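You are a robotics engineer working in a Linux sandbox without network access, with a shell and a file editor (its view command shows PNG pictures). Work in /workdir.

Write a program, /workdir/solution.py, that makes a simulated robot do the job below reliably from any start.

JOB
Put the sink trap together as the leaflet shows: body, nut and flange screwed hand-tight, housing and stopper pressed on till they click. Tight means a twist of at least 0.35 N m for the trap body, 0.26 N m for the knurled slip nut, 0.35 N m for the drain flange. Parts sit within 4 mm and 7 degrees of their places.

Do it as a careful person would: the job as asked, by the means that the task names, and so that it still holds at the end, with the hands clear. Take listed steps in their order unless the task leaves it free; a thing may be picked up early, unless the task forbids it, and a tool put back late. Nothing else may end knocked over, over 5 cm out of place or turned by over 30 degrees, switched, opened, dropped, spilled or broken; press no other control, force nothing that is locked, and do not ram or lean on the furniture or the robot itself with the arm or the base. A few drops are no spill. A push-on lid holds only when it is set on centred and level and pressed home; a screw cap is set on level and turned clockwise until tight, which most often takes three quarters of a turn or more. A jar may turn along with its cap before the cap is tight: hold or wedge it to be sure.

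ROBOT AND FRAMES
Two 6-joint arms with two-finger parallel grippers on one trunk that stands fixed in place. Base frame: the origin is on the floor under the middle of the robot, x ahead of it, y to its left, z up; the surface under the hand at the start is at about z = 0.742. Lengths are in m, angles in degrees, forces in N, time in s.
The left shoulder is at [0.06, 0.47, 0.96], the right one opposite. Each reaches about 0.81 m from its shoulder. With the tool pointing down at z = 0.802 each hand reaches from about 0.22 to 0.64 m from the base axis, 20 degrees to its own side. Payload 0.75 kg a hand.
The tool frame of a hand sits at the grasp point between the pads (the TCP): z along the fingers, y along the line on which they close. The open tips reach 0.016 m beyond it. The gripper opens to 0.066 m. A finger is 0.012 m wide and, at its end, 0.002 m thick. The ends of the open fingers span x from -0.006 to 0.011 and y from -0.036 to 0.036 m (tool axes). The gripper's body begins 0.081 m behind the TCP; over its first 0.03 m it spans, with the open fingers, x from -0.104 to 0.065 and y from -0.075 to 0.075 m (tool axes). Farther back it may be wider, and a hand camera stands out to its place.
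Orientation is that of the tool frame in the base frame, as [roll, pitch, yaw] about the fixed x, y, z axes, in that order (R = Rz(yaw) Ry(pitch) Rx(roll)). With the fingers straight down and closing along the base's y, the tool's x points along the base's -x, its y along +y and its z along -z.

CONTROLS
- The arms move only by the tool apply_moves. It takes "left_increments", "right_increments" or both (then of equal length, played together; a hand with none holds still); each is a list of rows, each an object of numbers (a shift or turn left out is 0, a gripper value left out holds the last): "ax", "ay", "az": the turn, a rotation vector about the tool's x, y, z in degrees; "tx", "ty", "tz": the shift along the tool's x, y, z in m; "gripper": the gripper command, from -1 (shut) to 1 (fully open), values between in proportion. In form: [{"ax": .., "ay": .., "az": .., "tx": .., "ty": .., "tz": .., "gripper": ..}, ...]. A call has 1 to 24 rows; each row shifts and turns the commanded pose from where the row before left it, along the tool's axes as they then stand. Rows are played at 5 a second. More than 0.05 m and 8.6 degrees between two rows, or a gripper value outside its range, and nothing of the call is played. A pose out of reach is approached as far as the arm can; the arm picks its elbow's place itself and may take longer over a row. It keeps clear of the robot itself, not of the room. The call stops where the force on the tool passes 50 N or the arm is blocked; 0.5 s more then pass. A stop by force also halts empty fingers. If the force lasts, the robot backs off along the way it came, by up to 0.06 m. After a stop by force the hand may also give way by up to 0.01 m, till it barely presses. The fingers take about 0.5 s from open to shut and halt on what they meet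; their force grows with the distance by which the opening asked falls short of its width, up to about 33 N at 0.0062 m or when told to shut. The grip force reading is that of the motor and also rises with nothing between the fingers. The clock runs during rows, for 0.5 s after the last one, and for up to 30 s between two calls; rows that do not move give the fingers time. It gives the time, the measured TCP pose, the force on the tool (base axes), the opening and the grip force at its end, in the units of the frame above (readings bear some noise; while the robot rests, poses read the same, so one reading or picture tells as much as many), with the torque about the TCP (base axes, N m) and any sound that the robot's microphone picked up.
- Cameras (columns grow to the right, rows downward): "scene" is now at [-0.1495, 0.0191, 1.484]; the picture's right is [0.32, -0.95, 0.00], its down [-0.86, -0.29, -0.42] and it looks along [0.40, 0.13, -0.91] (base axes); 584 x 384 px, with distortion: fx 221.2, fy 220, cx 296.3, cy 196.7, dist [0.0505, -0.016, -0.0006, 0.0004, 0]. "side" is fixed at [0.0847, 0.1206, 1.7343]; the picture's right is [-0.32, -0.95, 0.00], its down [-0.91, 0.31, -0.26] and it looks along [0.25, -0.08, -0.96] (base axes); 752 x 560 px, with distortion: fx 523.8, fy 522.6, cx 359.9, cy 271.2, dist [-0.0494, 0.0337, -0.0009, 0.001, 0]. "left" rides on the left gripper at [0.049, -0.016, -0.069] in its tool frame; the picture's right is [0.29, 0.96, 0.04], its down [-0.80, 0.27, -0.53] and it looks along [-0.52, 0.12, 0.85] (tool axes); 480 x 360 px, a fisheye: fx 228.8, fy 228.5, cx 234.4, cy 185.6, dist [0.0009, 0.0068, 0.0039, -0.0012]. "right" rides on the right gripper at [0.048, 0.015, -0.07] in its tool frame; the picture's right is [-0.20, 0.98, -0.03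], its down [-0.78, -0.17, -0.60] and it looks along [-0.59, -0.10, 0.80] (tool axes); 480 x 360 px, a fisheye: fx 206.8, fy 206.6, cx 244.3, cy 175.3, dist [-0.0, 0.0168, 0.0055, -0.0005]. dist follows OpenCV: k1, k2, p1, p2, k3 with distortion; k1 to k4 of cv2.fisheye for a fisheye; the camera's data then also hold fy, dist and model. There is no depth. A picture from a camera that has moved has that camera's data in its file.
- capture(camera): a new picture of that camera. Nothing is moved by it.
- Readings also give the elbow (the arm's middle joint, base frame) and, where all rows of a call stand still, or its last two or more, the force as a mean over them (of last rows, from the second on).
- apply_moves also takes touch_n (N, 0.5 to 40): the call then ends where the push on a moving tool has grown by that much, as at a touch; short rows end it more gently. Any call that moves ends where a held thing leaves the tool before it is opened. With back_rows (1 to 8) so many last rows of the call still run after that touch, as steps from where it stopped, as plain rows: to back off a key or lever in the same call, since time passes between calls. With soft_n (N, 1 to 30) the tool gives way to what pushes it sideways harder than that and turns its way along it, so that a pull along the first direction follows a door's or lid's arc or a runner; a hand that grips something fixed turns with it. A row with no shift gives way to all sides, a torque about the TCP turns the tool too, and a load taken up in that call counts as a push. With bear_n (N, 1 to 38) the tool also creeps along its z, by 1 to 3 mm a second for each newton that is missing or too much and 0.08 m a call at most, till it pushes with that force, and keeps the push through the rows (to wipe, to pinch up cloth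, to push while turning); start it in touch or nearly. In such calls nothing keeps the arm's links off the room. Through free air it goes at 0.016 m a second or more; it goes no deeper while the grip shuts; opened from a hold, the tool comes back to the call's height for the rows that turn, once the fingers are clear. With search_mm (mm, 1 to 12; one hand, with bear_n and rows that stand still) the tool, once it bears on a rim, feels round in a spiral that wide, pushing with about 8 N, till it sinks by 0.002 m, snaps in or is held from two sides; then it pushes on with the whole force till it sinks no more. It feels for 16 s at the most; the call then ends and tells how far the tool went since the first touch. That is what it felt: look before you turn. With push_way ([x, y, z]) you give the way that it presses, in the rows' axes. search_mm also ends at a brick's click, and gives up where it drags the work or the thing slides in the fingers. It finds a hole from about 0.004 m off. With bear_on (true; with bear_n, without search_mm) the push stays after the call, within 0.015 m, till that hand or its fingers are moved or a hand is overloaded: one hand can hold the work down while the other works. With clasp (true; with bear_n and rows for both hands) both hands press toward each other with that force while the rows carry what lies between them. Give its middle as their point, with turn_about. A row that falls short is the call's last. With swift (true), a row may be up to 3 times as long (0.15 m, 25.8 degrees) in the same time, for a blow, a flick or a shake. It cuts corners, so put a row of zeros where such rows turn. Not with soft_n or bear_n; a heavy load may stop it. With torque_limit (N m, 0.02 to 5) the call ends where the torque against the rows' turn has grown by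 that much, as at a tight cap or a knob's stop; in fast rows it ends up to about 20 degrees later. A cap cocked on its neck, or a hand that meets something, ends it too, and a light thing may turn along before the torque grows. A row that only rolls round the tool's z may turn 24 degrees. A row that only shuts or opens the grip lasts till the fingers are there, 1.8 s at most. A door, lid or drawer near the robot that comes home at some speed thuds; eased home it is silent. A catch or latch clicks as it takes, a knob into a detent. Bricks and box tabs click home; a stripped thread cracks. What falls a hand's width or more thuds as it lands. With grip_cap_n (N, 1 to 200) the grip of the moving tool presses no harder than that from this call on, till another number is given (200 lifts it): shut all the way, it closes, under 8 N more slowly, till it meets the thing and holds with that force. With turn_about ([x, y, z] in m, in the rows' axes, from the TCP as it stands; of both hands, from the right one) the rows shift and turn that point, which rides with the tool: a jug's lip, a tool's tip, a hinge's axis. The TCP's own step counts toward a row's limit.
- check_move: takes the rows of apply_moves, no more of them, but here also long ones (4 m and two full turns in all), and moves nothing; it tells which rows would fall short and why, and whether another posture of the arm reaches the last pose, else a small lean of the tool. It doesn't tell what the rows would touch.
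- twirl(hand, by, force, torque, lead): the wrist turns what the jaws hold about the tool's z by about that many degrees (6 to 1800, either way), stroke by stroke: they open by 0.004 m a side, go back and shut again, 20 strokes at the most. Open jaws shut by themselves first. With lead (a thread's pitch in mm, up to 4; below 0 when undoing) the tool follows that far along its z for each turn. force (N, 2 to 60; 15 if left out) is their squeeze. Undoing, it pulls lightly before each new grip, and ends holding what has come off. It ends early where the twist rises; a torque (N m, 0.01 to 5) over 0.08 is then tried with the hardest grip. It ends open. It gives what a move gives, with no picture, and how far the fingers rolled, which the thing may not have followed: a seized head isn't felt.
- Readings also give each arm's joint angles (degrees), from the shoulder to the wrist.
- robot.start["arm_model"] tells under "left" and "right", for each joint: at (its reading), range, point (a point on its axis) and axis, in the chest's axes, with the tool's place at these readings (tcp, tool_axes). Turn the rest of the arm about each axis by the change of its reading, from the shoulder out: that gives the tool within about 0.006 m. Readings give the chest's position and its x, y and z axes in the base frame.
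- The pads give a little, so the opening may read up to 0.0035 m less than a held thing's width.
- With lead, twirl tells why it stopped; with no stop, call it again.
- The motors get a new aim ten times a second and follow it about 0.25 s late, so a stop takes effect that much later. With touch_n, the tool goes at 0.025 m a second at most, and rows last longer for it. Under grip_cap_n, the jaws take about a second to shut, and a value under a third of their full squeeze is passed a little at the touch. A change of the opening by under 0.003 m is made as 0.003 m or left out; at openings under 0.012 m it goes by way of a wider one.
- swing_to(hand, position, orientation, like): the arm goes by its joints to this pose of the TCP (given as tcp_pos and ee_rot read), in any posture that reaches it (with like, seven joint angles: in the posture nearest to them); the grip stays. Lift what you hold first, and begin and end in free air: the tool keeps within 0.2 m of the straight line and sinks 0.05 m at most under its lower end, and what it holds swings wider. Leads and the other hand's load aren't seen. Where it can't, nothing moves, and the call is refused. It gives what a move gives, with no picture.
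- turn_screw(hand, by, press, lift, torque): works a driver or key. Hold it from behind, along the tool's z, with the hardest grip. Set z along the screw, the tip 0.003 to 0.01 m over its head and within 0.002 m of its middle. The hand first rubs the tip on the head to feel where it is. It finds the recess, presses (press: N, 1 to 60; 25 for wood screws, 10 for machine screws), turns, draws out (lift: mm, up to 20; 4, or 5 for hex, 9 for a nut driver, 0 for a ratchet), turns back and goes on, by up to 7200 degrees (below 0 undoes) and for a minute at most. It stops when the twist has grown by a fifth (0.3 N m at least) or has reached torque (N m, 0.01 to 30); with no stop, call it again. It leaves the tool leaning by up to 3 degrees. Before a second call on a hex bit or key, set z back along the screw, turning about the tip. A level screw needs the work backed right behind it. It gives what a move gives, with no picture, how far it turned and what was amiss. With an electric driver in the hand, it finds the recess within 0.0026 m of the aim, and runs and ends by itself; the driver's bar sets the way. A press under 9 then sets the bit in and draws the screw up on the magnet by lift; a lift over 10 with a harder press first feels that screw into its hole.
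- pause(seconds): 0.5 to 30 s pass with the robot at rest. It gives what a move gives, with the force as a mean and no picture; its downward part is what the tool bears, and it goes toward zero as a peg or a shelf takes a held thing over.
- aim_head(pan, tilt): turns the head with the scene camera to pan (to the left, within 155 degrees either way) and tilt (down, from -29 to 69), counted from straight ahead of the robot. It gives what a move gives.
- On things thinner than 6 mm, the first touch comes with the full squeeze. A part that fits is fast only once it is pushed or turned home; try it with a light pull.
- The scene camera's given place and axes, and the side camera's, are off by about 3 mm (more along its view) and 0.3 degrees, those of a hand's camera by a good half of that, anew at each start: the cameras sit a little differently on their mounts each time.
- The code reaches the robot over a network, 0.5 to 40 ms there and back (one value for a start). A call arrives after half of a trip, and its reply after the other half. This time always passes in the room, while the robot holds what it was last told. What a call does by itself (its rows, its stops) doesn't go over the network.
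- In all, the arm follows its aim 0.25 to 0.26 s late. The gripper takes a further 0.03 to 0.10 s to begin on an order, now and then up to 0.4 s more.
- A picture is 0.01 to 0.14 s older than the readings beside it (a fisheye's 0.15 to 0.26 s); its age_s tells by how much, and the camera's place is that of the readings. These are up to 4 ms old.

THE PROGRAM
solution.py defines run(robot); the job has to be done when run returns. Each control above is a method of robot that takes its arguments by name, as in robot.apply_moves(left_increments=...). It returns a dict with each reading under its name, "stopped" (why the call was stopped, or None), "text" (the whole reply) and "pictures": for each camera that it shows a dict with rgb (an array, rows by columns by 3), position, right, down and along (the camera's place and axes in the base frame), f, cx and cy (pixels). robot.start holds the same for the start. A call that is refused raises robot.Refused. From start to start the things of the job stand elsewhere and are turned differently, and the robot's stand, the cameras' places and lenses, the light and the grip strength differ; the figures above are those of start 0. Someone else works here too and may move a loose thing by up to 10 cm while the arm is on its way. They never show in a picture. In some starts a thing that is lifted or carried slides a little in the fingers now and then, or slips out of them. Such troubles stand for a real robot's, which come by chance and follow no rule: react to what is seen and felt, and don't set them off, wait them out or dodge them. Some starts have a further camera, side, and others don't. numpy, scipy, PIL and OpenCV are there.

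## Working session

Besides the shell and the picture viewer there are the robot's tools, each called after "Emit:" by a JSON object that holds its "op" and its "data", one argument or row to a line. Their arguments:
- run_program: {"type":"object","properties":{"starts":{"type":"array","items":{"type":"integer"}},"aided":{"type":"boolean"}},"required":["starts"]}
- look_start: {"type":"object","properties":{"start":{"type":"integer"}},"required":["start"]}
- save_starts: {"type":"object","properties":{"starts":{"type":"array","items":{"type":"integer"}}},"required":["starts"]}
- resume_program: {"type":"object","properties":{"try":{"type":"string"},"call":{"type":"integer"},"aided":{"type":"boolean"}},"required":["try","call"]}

Start 0 reads:
t: 0.0
left_tcp_pos: [0.3111, 0.1681, 1.0608]
left_ee_rot: [179.3, -0.5, 179.9]
left_wrist_force: [0.8, 0.1, 0.3]
left_moment: [-0.01, -0.01, 0.03]
left_finger_gap: 0.066
left_gripper_force: 0.0
left_joint angles: [50.3, 7.1, 0.0, 80.9, 0.0, 92.9, 50.1]
left_elbow: [0.121, 0.396, 1.2499]
right_tcp_pos: [0.2714, -0.0972, 1.0585]
right_ee_rot: [-179.2, -0.5, -179.8]
right_wrist_force: [0.5, -0.1, -0.1]
right_moment: [0.03, 0.01, 0.04]
right_finger_gap: 0.066
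right_gripper_force: 0.1
right_joint angles: [60.4, 14.5, 0.0, 71.2, 0.0, 95.3, 60.2]
right_elbow: [0.1259, -0.354, 1.2359]
chest position: [0.0001, 0.0001, 0.9601]
chest axes: [[1.0, 0.0005, 0.0], [-0.0005, 1.0, 0.0], [0.0, 0.0, 1.0]]
head pan, tilt: [18.5, 65.0]
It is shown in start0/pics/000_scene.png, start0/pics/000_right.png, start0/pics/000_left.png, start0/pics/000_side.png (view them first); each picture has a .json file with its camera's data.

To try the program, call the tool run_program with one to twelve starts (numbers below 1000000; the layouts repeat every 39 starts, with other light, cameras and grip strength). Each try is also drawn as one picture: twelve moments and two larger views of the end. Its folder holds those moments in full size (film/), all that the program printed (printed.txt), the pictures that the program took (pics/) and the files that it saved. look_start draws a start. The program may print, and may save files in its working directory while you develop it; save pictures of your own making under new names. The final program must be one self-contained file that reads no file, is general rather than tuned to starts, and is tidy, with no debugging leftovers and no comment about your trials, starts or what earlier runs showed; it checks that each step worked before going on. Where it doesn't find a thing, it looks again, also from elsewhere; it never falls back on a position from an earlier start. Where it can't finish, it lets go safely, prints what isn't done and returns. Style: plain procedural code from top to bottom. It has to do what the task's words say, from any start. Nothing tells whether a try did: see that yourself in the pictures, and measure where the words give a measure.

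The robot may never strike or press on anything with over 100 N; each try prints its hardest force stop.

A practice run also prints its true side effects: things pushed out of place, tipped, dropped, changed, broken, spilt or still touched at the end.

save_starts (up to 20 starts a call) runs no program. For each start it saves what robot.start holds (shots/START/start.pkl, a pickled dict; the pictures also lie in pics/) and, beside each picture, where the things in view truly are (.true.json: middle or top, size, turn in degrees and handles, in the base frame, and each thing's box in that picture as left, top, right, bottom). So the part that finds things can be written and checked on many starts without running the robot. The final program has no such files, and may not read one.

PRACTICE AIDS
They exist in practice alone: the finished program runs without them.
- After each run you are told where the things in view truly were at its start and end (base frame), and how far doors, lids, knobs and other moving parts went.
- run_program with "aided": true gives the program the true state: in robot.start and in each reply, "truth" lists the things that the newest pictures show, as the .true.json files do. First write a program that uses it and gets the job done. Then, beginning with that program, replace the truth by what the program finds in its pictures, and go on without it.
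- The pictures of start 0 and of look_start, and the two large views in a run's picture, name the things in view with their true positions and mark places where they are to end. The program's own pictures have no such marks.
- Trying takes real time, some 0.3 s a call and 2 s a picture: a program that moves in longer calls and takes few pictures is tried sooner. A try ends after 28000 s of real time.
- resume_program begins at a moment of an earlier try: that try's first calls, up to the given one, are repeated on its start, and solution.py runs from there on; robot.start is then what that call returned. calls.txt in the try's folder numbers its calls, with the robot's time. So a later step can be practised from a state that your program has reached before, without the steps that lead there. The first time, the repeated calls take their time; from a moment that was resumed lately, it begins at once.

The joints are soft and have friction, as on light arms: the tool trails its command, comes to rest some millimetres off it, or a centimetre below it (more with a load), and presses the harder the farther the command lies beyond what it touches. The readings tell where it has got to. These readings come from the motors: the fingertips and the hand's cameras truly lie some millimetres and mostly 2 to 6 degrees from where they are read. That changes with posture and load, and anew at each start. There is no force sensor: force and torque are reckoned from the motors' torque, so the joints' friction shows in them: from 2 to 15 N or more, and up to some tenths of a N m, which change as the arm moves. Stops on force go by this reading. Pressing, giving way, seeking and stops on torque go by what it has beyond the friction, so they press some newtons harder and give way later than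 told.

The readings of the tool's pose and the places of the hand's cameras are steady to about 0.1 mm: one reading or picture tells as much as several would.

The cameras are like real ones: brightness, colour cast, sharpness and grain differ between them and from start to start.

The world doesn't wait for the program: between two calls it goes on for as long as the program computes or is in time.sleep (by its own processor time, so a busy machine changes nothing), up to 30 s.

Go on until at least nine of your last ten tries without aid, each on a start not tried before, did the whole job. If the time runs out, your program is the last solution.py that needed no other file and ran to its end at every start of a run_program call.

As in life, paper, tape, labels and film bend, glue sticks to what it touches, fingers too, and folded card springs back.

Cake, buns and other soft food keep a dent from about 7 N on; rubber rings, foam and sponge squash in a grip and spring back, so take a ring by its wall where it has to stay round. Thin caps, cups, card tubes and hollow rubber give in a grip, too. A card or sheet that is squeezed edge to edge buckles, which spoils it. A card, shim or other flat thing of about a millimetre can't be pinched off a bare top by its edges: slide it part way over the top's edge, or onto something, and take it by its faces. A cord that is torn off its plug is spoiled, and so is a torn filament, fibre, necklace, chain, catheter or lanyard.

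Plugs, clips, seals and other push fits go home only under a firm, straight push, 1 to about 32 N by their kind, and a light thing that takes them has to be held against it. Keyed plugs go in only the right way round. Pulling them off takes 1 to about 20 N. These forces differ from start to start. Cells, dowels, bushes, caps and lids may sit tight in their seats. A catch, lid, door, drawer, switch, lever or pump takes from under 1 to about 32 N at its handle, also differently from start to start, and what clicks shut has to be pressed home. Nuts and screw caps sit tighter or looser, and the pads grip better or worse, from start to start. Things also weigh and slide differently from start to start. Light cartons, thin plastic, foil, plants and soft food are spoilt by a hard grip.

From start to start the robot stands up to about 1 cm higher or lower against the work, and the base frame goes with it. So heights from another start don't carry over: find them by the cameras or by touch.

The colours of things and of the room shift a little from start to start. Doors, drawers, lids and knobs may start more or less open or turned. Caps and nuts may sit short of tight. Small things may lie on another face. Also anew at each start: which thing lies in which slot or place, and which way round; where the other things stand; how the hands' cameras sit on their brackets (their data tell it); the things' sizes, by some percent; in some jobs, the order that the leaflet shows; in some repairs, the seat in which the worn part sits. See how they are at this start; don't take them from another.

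```bash
cd /workdir && ls -laR . | head -50 && cat start0/pics/*.json; nproc; free -g; python3 -c "import cv2, scipy, numpy; print(cv2.__version__, scipy.__version__, numpy.__version__)"
```

```text
.:
total 16
drwxr-xr-x  4 agent agent 4096 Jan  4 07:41 .
drwxr-xr-x 22 root  root  4096 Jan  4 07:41 ..
drwxr-xr-x  2 agent agent 4096 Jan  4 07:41 pics
drwxr-xr-x  3 agent agent 4096 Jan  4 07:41 start0

./pics:
total 8
drwxr-xr-x 2 agent agent 4096 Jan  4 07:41 .
drwxr-xr-x 4 agent agent 4096 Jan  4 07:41 ..

./start0:
total 12
drwxr-xr-x 3 agent agent 4096 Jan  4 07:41 .
drwxr-xr-x 4 agent agent 4096 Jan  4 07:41 ..
drwxr-xr-x 2 agent agent 4096 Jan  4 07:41 pics

./start0/pics:
total 1480
drwxr-xr-x 2 agent agent   4096 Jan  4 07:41 .
drwxr-xr-x 3 agent agent   4096 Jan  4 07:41 ..
-rw-r--r-- 1 agent agent    271 Jan  1  1970 000_left.json
-rw-r--r-- 1 agent agent 279083 Jan  1  1970 000_left.png
-rw-r--r-- 1 agent agent    274 Jan  1  1970 000_right.json
-rw-r--r-- 1 agent agent 277590 Jan  1  1970 000_right.png
-rw-r--r-- 1 agent agent    276 Jan  1  1970 000_scene.json
-rw-r--r-- 1 agent agent 308768 Jan  1  1970 000_scene.png
-rw-r--r-- 1 agent agent    277 Jan  1  1970 000_side.json
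-rw-r--r-- 1 agent agent 614579 Jan  1  1970 000_side.png
{"position": [0.263, 0.1512, 1.13], "right": [-0.2883, 0.9573, -0.0241], "down": [0.8098, 0.2572, 0.5273], "along": [0.511, 0.1325, -0.8493], "f": 228.8, "cx": 234.4, "cy": 185.6, "fy": 228.5, "dist": [0.0009, 0.0068, 0.0039, -0.0012], "model": "fisheye", "age_s": 0.197}{"position": [0.2238, -0.0823, 1.1295], "right": [0.1938, 0.9809, 0.0121], "down": [0.7889, -0.1632, 0.5925], "along": [0.5832, -0.1053, -0.8055], "f": 206.8, "cx": 244.3, "cy": 175.3, "fy": 206.6, "dist": [-0.0, 0.0168, 0.0055, -0.0005], "model": "fisheye", "age_s": 0.191}{"position": [-0.1495, 0.0191, 1.484], "right": [0.3176, -0.9482, 0.0], "down": [-0.8594, -0.2879, -0.4226], "along": [0.4007, 0.1342, -0.9063], "f": 221.2, "cx": 296.3, "cy": 196.7, "fy": 220.0, "dist": [0.0505, -0.016, -0.0006, 0.0004, 0], "model": "radial", "age_s": 0.108}{"position": [0.0847, 0.1206, 1.7343], "right": [-0.3163, -0.9487, 0.0], "down": [-0.9149, 0.3051, -0.2642], "along": [0.2506, -0.0836, -0.9645], "f": 523.8, "cx": 359.9, "cy": 271.2, "fy": 522.6, "dist": [-0.0494, 0.0337, -0.0009, 0.001, 0], "model": "radial", "age_s": 0.089}2
               total        used        free      shared  buff/cache   available
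Mem:               3           0           3           0           0           3
Swap:              0           0           0
4.12.0 1.16.1 2.3.5
```

View /workdir/start0/pics/000_scene.png

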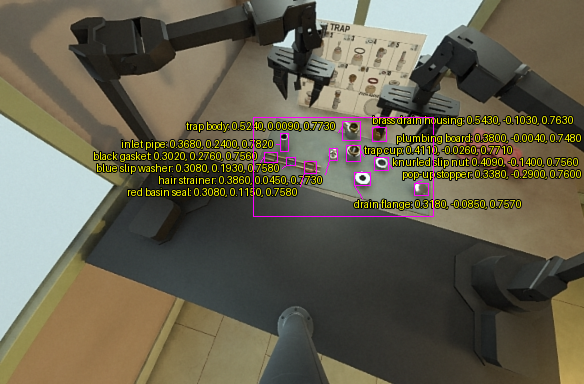

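View /workdir/start0/pics/000_side.png

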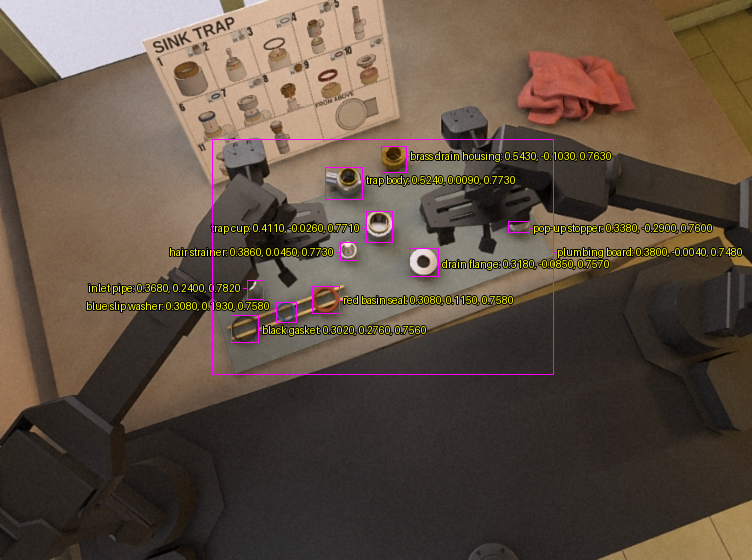

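View /workdir/start0/pics/000_left.png

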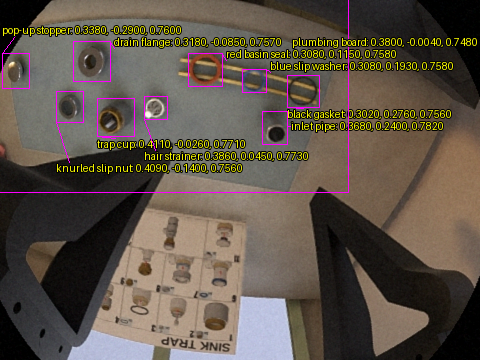

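View /workdir/start0/pics/000_right.png

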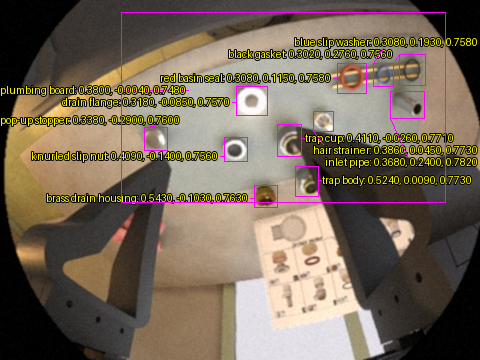

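Emit:
{"op": "save_starts", "data": {
  "starts": [0,1,2,3,4,5,6,7,8,9,10,11,12,13,14,15,16,17,18,19]
}}

```text
shots/0: start.pkl, pics/000_scene.true.json, pics/000_right.true.json, pics/000_left.true.json, pics/000_side.true.json
shots/1: start.pkl, pics/000_scene.true.json, pics/000_right.true.json, pics/000_left.true.json, pics/000_side.true.json
shots/2: start.pkl, pics/000_scene.true.json, pics/000_right.true.json, pics/000_left.true.json, pics/000_side.true.json
shots/3: start.pkl, pics/000_scene.true.json, pics/000_right.true.json, pics/000_left.true.json, pics/000_side.true.json
shots/4: start.pkl, pics/000_scene.true.json, pics/000_right.true.json, pics/000_left.true.json, pics/000_side.true.json
shots/5: start.pkl, pics/000_scene.true.json, pics/000_right.true.json, pics/000_left.true.json, pics/000_side.true.json
shots/6: start.pkl, pics/000_scene.true.json, pics/000_right.true.json, pics/000_left.true.json, pics/000_side.true.json
shots/7: start.pkl, pics/000_scene.true.json, pics/000_right.true.json, pics/000_left.true.json, pics/000_side.true.json
shots/8: start.pkl, pics/000_scene.true.json, pics/000_right.true.json, pics/000_left.true.json, pics/000_side.true.json
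shots/9: start.pkl, pics/000_scene.true.json, pics/000_right.true.json, pics/000_left.true.json, pics/000_side.true.json
shots/10: start.pkl, pics/000_scene.true.json, pics/000_right.true.json, pics/000_left.true.json, pics/000_side.true.json
shots/11: start.pkl, pics/000_scene.true.json, pics/000_right.true.json, pics/000_left.true.json, pics/000_side.true.json
shots/12: start.pkl, pics/000_scene.true.json, pics/000_right.true.json, pics/000_left.true.json, pics/000_side.true.json
shots/13: start.pkl, pics/000_scene.true.json, pics/000_right.true.json, pics/000_left.true.json, pics/000_side.true.json
shots/14: start.pkl, pics/000_scene.true.json, pics/000_right.true.json, pics/000_left.true.json, pics/000_side.true.json
shots/15: start.pkl, pics/000_scene.true.json, pics/000_right.true.json, pics/000_left.true.json, pics/000_side.true.json
shots/16: start.pkl, pics/000_scene.true.json, pics/000_right.true.json, pics/000_left.true.json, pics/000_side.true.json
shots/17: start.pkl, pics/000_scene.true.json, pics/000_right.true.json, pics/000_left.true.json, pics/000_side.true.json
shots/18: start.pkl, pics/000_scene.true.json, pics/000_right.true.json, pics/000_left.true.json, pics/000_side.true.json
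shots/19: start.pkl, pics/000_scene.true.json, pics/000_right.true.json, pics/000_left.true.json, pics/000_side.true.json
```

```bash
cd /workdir && ls -la shots/0 shots/0/pics; cat shots/0/pics/000_side.true.json; echo; python3 -c "
import pickle
s=pickle.load(open('shots/0/start.pkl','rb'))
for k,v in s.items():
    if k=='pictures':
        for c,p in v.items(): print(c,{a:(b if a!='rgb' else b.shape) for a,b in p.items()})
    else: print(k,':',v)
"
```

```text
shots/0:
total 2924
drwxr-xr-x  3 agent agent    4096 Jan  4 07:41 .
drwxr-xr-x 22 agent agent    4096 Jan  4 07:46 ..
drwxr-xr-x  2 agent agent    4096 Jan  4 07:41 pics
-rw-r--r--  1 agent agent 2978440 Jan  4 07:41 start.pkl

shots/0/pics:
total 1504
drwxr-xr-x 2 agent agent   4096 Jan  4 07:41 .
drwxr-xr-x 3 agent agent   4096 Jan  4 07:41 ..
-rw-r--r-- 1 agent agent    271 Jan  1  1970 000_left.json
-rw-r--r-- 1 agent agent 279820 Jan  1  1970 000_left.png
-rw-r--r-- 1 agent agent   2034 Jan  1  1970 000_left.true.json
-rw-r--r-- 1 agent agent    274 Jan  1  1970 000_right.json
-rw-r--r-- 1 agent agent 271487 Jan  1  1970 000_right.png
-rw-r--r-- 1 agent agent   2102 Jan  1  1970 000_right.true.json
-rw-r--r-- 1 agent agent    276 Jan  1  1970 000_scene.json
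-rw-r--r-- 1 agent agent 304092 Jan  1  1970 000_scene.png
-rw-r--r-- 1 agent agent   2111 Jan  1  1970 000_scene.true.json
-rw-r--r-- 1 agent agent    277 Jan  1  1970 000_side.json
-rw-r--r-- 1 agent agent 632082 Jan  1  1970 000_side.png
-rw-r--r-- 1 agent agent   2082 Jan  1  1970 000_side.true.json
{"time_s": 0.0, "things": [{"name": "trap cup", "centre": [0.411, -0.026, 0.771], "size": [0.05, 0.05, 0.049], "yaw": -52.0, "tilt": 0, "foot_top_z": [0.747, 0.796], "box": [366, 211, 392, 242]}, {"name": "hair strainer", "centre": [0.386, 0.045, 0.773], "size": [0.032, 0.032, 0.052], "yaw": 58.0, "tilt": 0, "foot_top_z": [0.747, 0.799], "box": [340, 242, 357, 260]}, {"name": "black gasket", "centre": [0.302, 0.276, 0.756], "size": [0.05, 0.05, 0.003], "yaw": 116.0, "tilt": 0, "foot_top_z": [0.755, 0.758], "box": [231, 315, 258, 342]}, {"name": "inlet pipe", "centre": [0.368, 0.24, 0.782], "size": [0.03, 0.03, 0.07], "yaw": 89.0, "tilt": 0, "foot_top_z": [0.747, 0.817], "box": [247, 280, 263, 299]}, {"name": "blue slip washer", "centre": [0.308, 0.193, 0.758], "size": [0.036, 0.036, 0.006], "yaw": -88.0, "tilt": 0, "foot_top_z": [0.755, 0.76], "box": [276, 302, 296, 322]}, {"name": "red basin seal", "centre": [0.308, 0.115, 0.758], "size": [0.05, 0.05, 0.007], "yaw": 96.0, "tilt": 0, "foot_top_z": [0.755, 0.761], "box": [312, 286, 339, 313]}, {"name": "trap body", "centre": [0.524, 0.009, 0.773], "size": [0.05, 0.069, 0.052], "yaw": -30.0, "tilt": 0, "foot_top_z": [0.747, 0.799], "box": [325, 167, 362, 199]}, {"name": "knurled slip nut", "centre": [0.409, -0.14, 0.756], "size": [0.046, 0.046, 0.017], "yaw": -90.0, "tilt": 0, "foot_top_z": [0.747, 0.764]}, {"name": "brass drain housing", "centre": [0.543, -0.103, 0.763], "size": [0.05, 0.05, 0.036], "yaw": -96.0, "tilt": 10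, "foot_top_z": [0.74, 0.785], "box": [381, 146, 406, 172]}, {"name": "drain flange", "centre": [0.318, -0.085, 0.757], "size": [0.054, 0.054, 0.02], "yaw": 48.0, "tilt": 0, "foot_top_z": [0.747, 0.767], "box": [409, 248, 438, 276]}, {"name": "pop-up stopper", "centre": [0.338, -0.29, 0.76], "size": [0.045, 0.045, 0.025], "yaw": 163.0, "tilt": 0, "foot_top_z": [0.747, 0.772], "box": [508, 221, 529, 232]}, {"name": "plumbing board", "centre": [0.38, -0.004, 0.748], "size": [0.655, 0.282, 0.013], "yaw": -88.0, "tilt": 0, "foot_top_z": [0.742, 0.755], "box": [212, 139, 553, 374]}]}
stopped : None
text : t: 0.0
left_tcp_pos: [0.3111, 0.1681, 1.0608]
left_ee_rot: [179.3, -0.5, 179.9]
left_wrist_force: [0.8, 0.1, 0.3]
left_moment: [-0.01, -0.01, 0.03]
left_finger_gap: 0.066
left_gripper_force: 0.0
left_joint angles: [50.3, 7.1, 0.0, 80.9, 0.0, 92.9, 50.1]
left_elbow: [0.121, 0.396, 1.2499]
right_tcp_pos: [0.2714, -0.0972, 1.0585]
right_ee_rot: [-179.2, -0.5, -179.8]
right_wrist_force: [0.5, -0.1, -0.1]
right_moment: [0.03, 0.01, 0.04]
right_finger_gap: 0.066
right_gripper_force: 0.1
right_joint angles: [60.4, 14.5, 0.0, 71.2, 0.0, 95.3, 60.2]
right_elbow: [0.1259, -0.354, 1.2359]
chest position: [0.0001, 0.0001, 0.9601]
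chest axes: [[1.0, 0.0005, 0.0], [-0.0005, 1.0, 0.0], [0.0, 0.0, 1.0]]
head pan, tilt: [18.5, 65.0]
t : 0.0
left_tcp_pos : [0.3111, 0.1681, 1.0608]
left_ee_rot : [179.3, -0.5, 179.9]
left_wrist_force : [0.8, 0.1, 0.3]
left_moment : [-0.01, -0.01, 0.03]
left_finger_gap : 0.066
left_gripper_force : 0.0
left_joint angles : [50.3, 7.1, 0.0, 80.9, 0.0, 92.9, 50.1]
left_elbow : [0.121, 0.396, 1.2499]
right_tcp_pos : [0.2714, -0.0972, 1.0585]
right_ee_rot : [-179.2, -0.5, -179.8]
right_wrist_force : [0.5, -0.1, -0.1]
right_moment : [0.03, 0.01, 0.04]
right_finger_gap : 0.066
right_gripper_force : 0.1
right_joint angles : [60.4, 14.5, 0.0, 71.2, 0.0, 95.3, 60.2]
right_elbow : [0.1259, -0.354, 1.2359]
chest position : [0.0001, 0.0001, 0.9601]
chest axes : [[1.0, 0.0005, 0.0], [-0.0005, 1.0, 0.0], [0.0, 0.0, 1.0]]
head pan, tilt : [18.5, 65.0]
scene {'position': array([-0.1495,  0.0191,  1.484 ]), 'right': array([ 0.3176, -0.9482,  0.    ]), 'down': array([-0.8594, -0.2879, -0.4226]), 'along': array([ 0.4007,  0.1342, -0.9063]), 'f': 221.2, 'cx': 296.3, 'cy': 196.7, 'fy': 220.0, 'dist': array([ 0.0505, -0.016 , -0.0006,  0.0004,  0.    ]), 'model': 'radial', 'age_s': 0.108, 'rgb': (384, 584, 3)}
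right {'position': array([ 0.2238, -0.0823,  1.1295]), 'right': array([0.1938, 0.9809, 0.0121]), 'down': array([ 0.7889, -0.1632,  0.5925]), 'along': array([ 0.5832, -0.1053, -0.8055]), 'f': 206.8, 'cx': 244.3, 'cy': 175.3, 'fy': 206.6, 'dist': array([-0.    ,  0.0168,  0.0055, -0.0005]), 'model': 'fisheye', 'age_s': 0.191, 'rgb': (360, 480, 3)}
left {'position': array([0.263 , 0.1512, 1.13  ]), 'right': array([-0.2883,  0.9573, -0.0241]), 'down': array([0.8098, 0.2572, 0.5273]), 'along': array([ 0.511 ,  0.1325, -0.8493]), 'f': 228.8, 'cx': 234.4, 'cy': 185.6, 'fy': 228.5, 'dist': array([ 0.0009,  0.0068,  0.0039, -0.0012]), 'model': 'fisheye', 'age_s': 0.197, 'rgb': (360, 480, 3)}
side {'position': array([0.0847, 0.1206, 1.7343]), 'right': array([-0.3163, -0.9487,  0.    ]), 'down': array([-0.9149,  0.3051, -0.2642]), 'along': array([ 0.2506, -0.0836, -0.9645]), 'f': 523.8, 'cx': 359.9, 'cy': 271.2, 'fy': 522.6, 'dist': array([-0.0494,  0.0337, -0.0009,  0.001 ,  0.    ]), 'model': 'radial', 'age_s': 0.089, 'rgb': (560, 752, 3)}
arm_model : {'left': {'at': [50.28, 7.15, 0.0, 80.92, -0.02, 92.88, 50.09], 'range': [[-175.0, 175.0], [-104.0, 70.0], [0.0, 0.0], [2.0, 178.0], [-175.0, 175.0], [-105.0, 126.0], [-175.0, 175.0]], 'point': [[0.06, 0.47, -0.048], [0.06, 0.47, 0.0], [0.06, 0.47, 0.0], [0.1216, 0.3958, 0.2903], [0.2493, 0.2421, 0.297], [0.3132, 0.1652, 0.3004], [0.3121, 0.1666, 0.1956]], 'axis': [[0.0, 0.0, -1.0], [0.7692, 0.639, 0.0], [0.0, 0.0, 0.0], [0.7692, 0.639, 0.0], [-0.6387, 0.7687, -0.0337], [0.7692, 0.6391, 0.0003], [0.0103, -0.0129, 0.9999]], 'slides': [False, False, False, False, False, False, False], 'tcp': [0.3112, 0.1678, 0.1007], 'tool_axes': [[-1.0, 0.0024, 0.0096], [0.0025, 0.9999, 0.0128], [-0.0095, 0.0129, -0.9999]]}, 'right': {'at': [60.44, 14.5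, 0.0, 71.16, 0.03, 95.32, 60.18], 'range': [[-175.0, 175.0], [-104.0, 70.0], [0.0, 0.0], [2.0, 178.0], [-175.0, 175.0], [-105.0, 126.0], [-175.0, 175.0]], 'point': [[0.06, -0.47, -0.0481], [0.06, -0.47, 0.0], [0.06, -0.47, 0.0], [0.1255, -0.3545, 0.2755], [0.2239, -0.1811, 0.2907], [0.2731, -0.0943, 0.2982], [0.2722, -0.0958, 0.1935]], 'axis': [[0.0, 0.0, 1.0], [-0.8698, 0.4934, 0.0], [0.0, 0.0, 0.0], [-0.8698, 0.4934, 0.0], [0.492, 0.8673, 0.0757], [-0.8698, 0.4934, 0.0006], [-0.0089, -0.0145, -0.9999]], 'slides': [False, False, False, False, False, False, False], 'tcp': [0.2714, -0.0972, 0.0985], 'tool_axes': [[-1.0, -0.0037, 0.0082], [-0.0038, 0.9999, -0.0145], [-0.0081, -0.0145, -0.9999]]}}
```

Emit:
{"op": "save_starts", "data": {
  "starts": [20,21,22,23,24,25]
}}

```text
shots/20: start.pkl, pics/000_scene.true.json, pics/000_right.true.json, pics/000_left.true.json, pics/000_side.true.json
shots/21: start.pkl, pics/000_scene.true.json, pics/000_right.true.json, pics/000_left.true.json, pics/000_side.true.json
shots/22: start.pkl, pics/000_scene.true.json, pics/000_right.true.json, pics/000_left.true.json, pics/000_side.true.json
shots/23: start.pkl, pics/000_scene.true.json, pics/000_right.true.json, pics/000_left.true.json, pics/000_side.true.json
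shots/24: start.pkl, pics/000_scene.true.json, pics/000_right.true.json, pics/000_left.true.json, pics/000_side.true.json
shots/25: start.pkl, pics/000_scene.true.json, pics/000_right.true.json, pics/000_left.true.json, pics/000_side.true.json
```

```bash
cd /workdir && mkdir -p tmp && python3 -c "
import cv2, numpy as np
im=cv2.imread('shots/0/pics/000_side.png')
cv2.imwrite('tmp/a.png', cv2.resize(im[0:200,130:420],None,fx=5,fy=5,interpolation=cv2.INTER_CUBIC))
cv2.imwrite('tmp/b.png', cv2.resize(im[130:380,200:560],None,fx=4,fy=4,interpolation=cv2.INTER_CUBIC))
ims=[cv2.imread(f'shots/{i}/pics/000_side.png') for i in range(1,7)]
print([i.shape for i in ims])
cv2.imwrite('tmp/c.png', np.vstack([np.hstack(ims[0:2]),np.hstack(ims[2:4]),np.hstack(ims[4:6])]))
"
```

```text
[(560, 752, 3), (560, 752, 3), (560, 752, 3), (560, 752, 3), (560, 752, 3), (560, 752, 3)]
```

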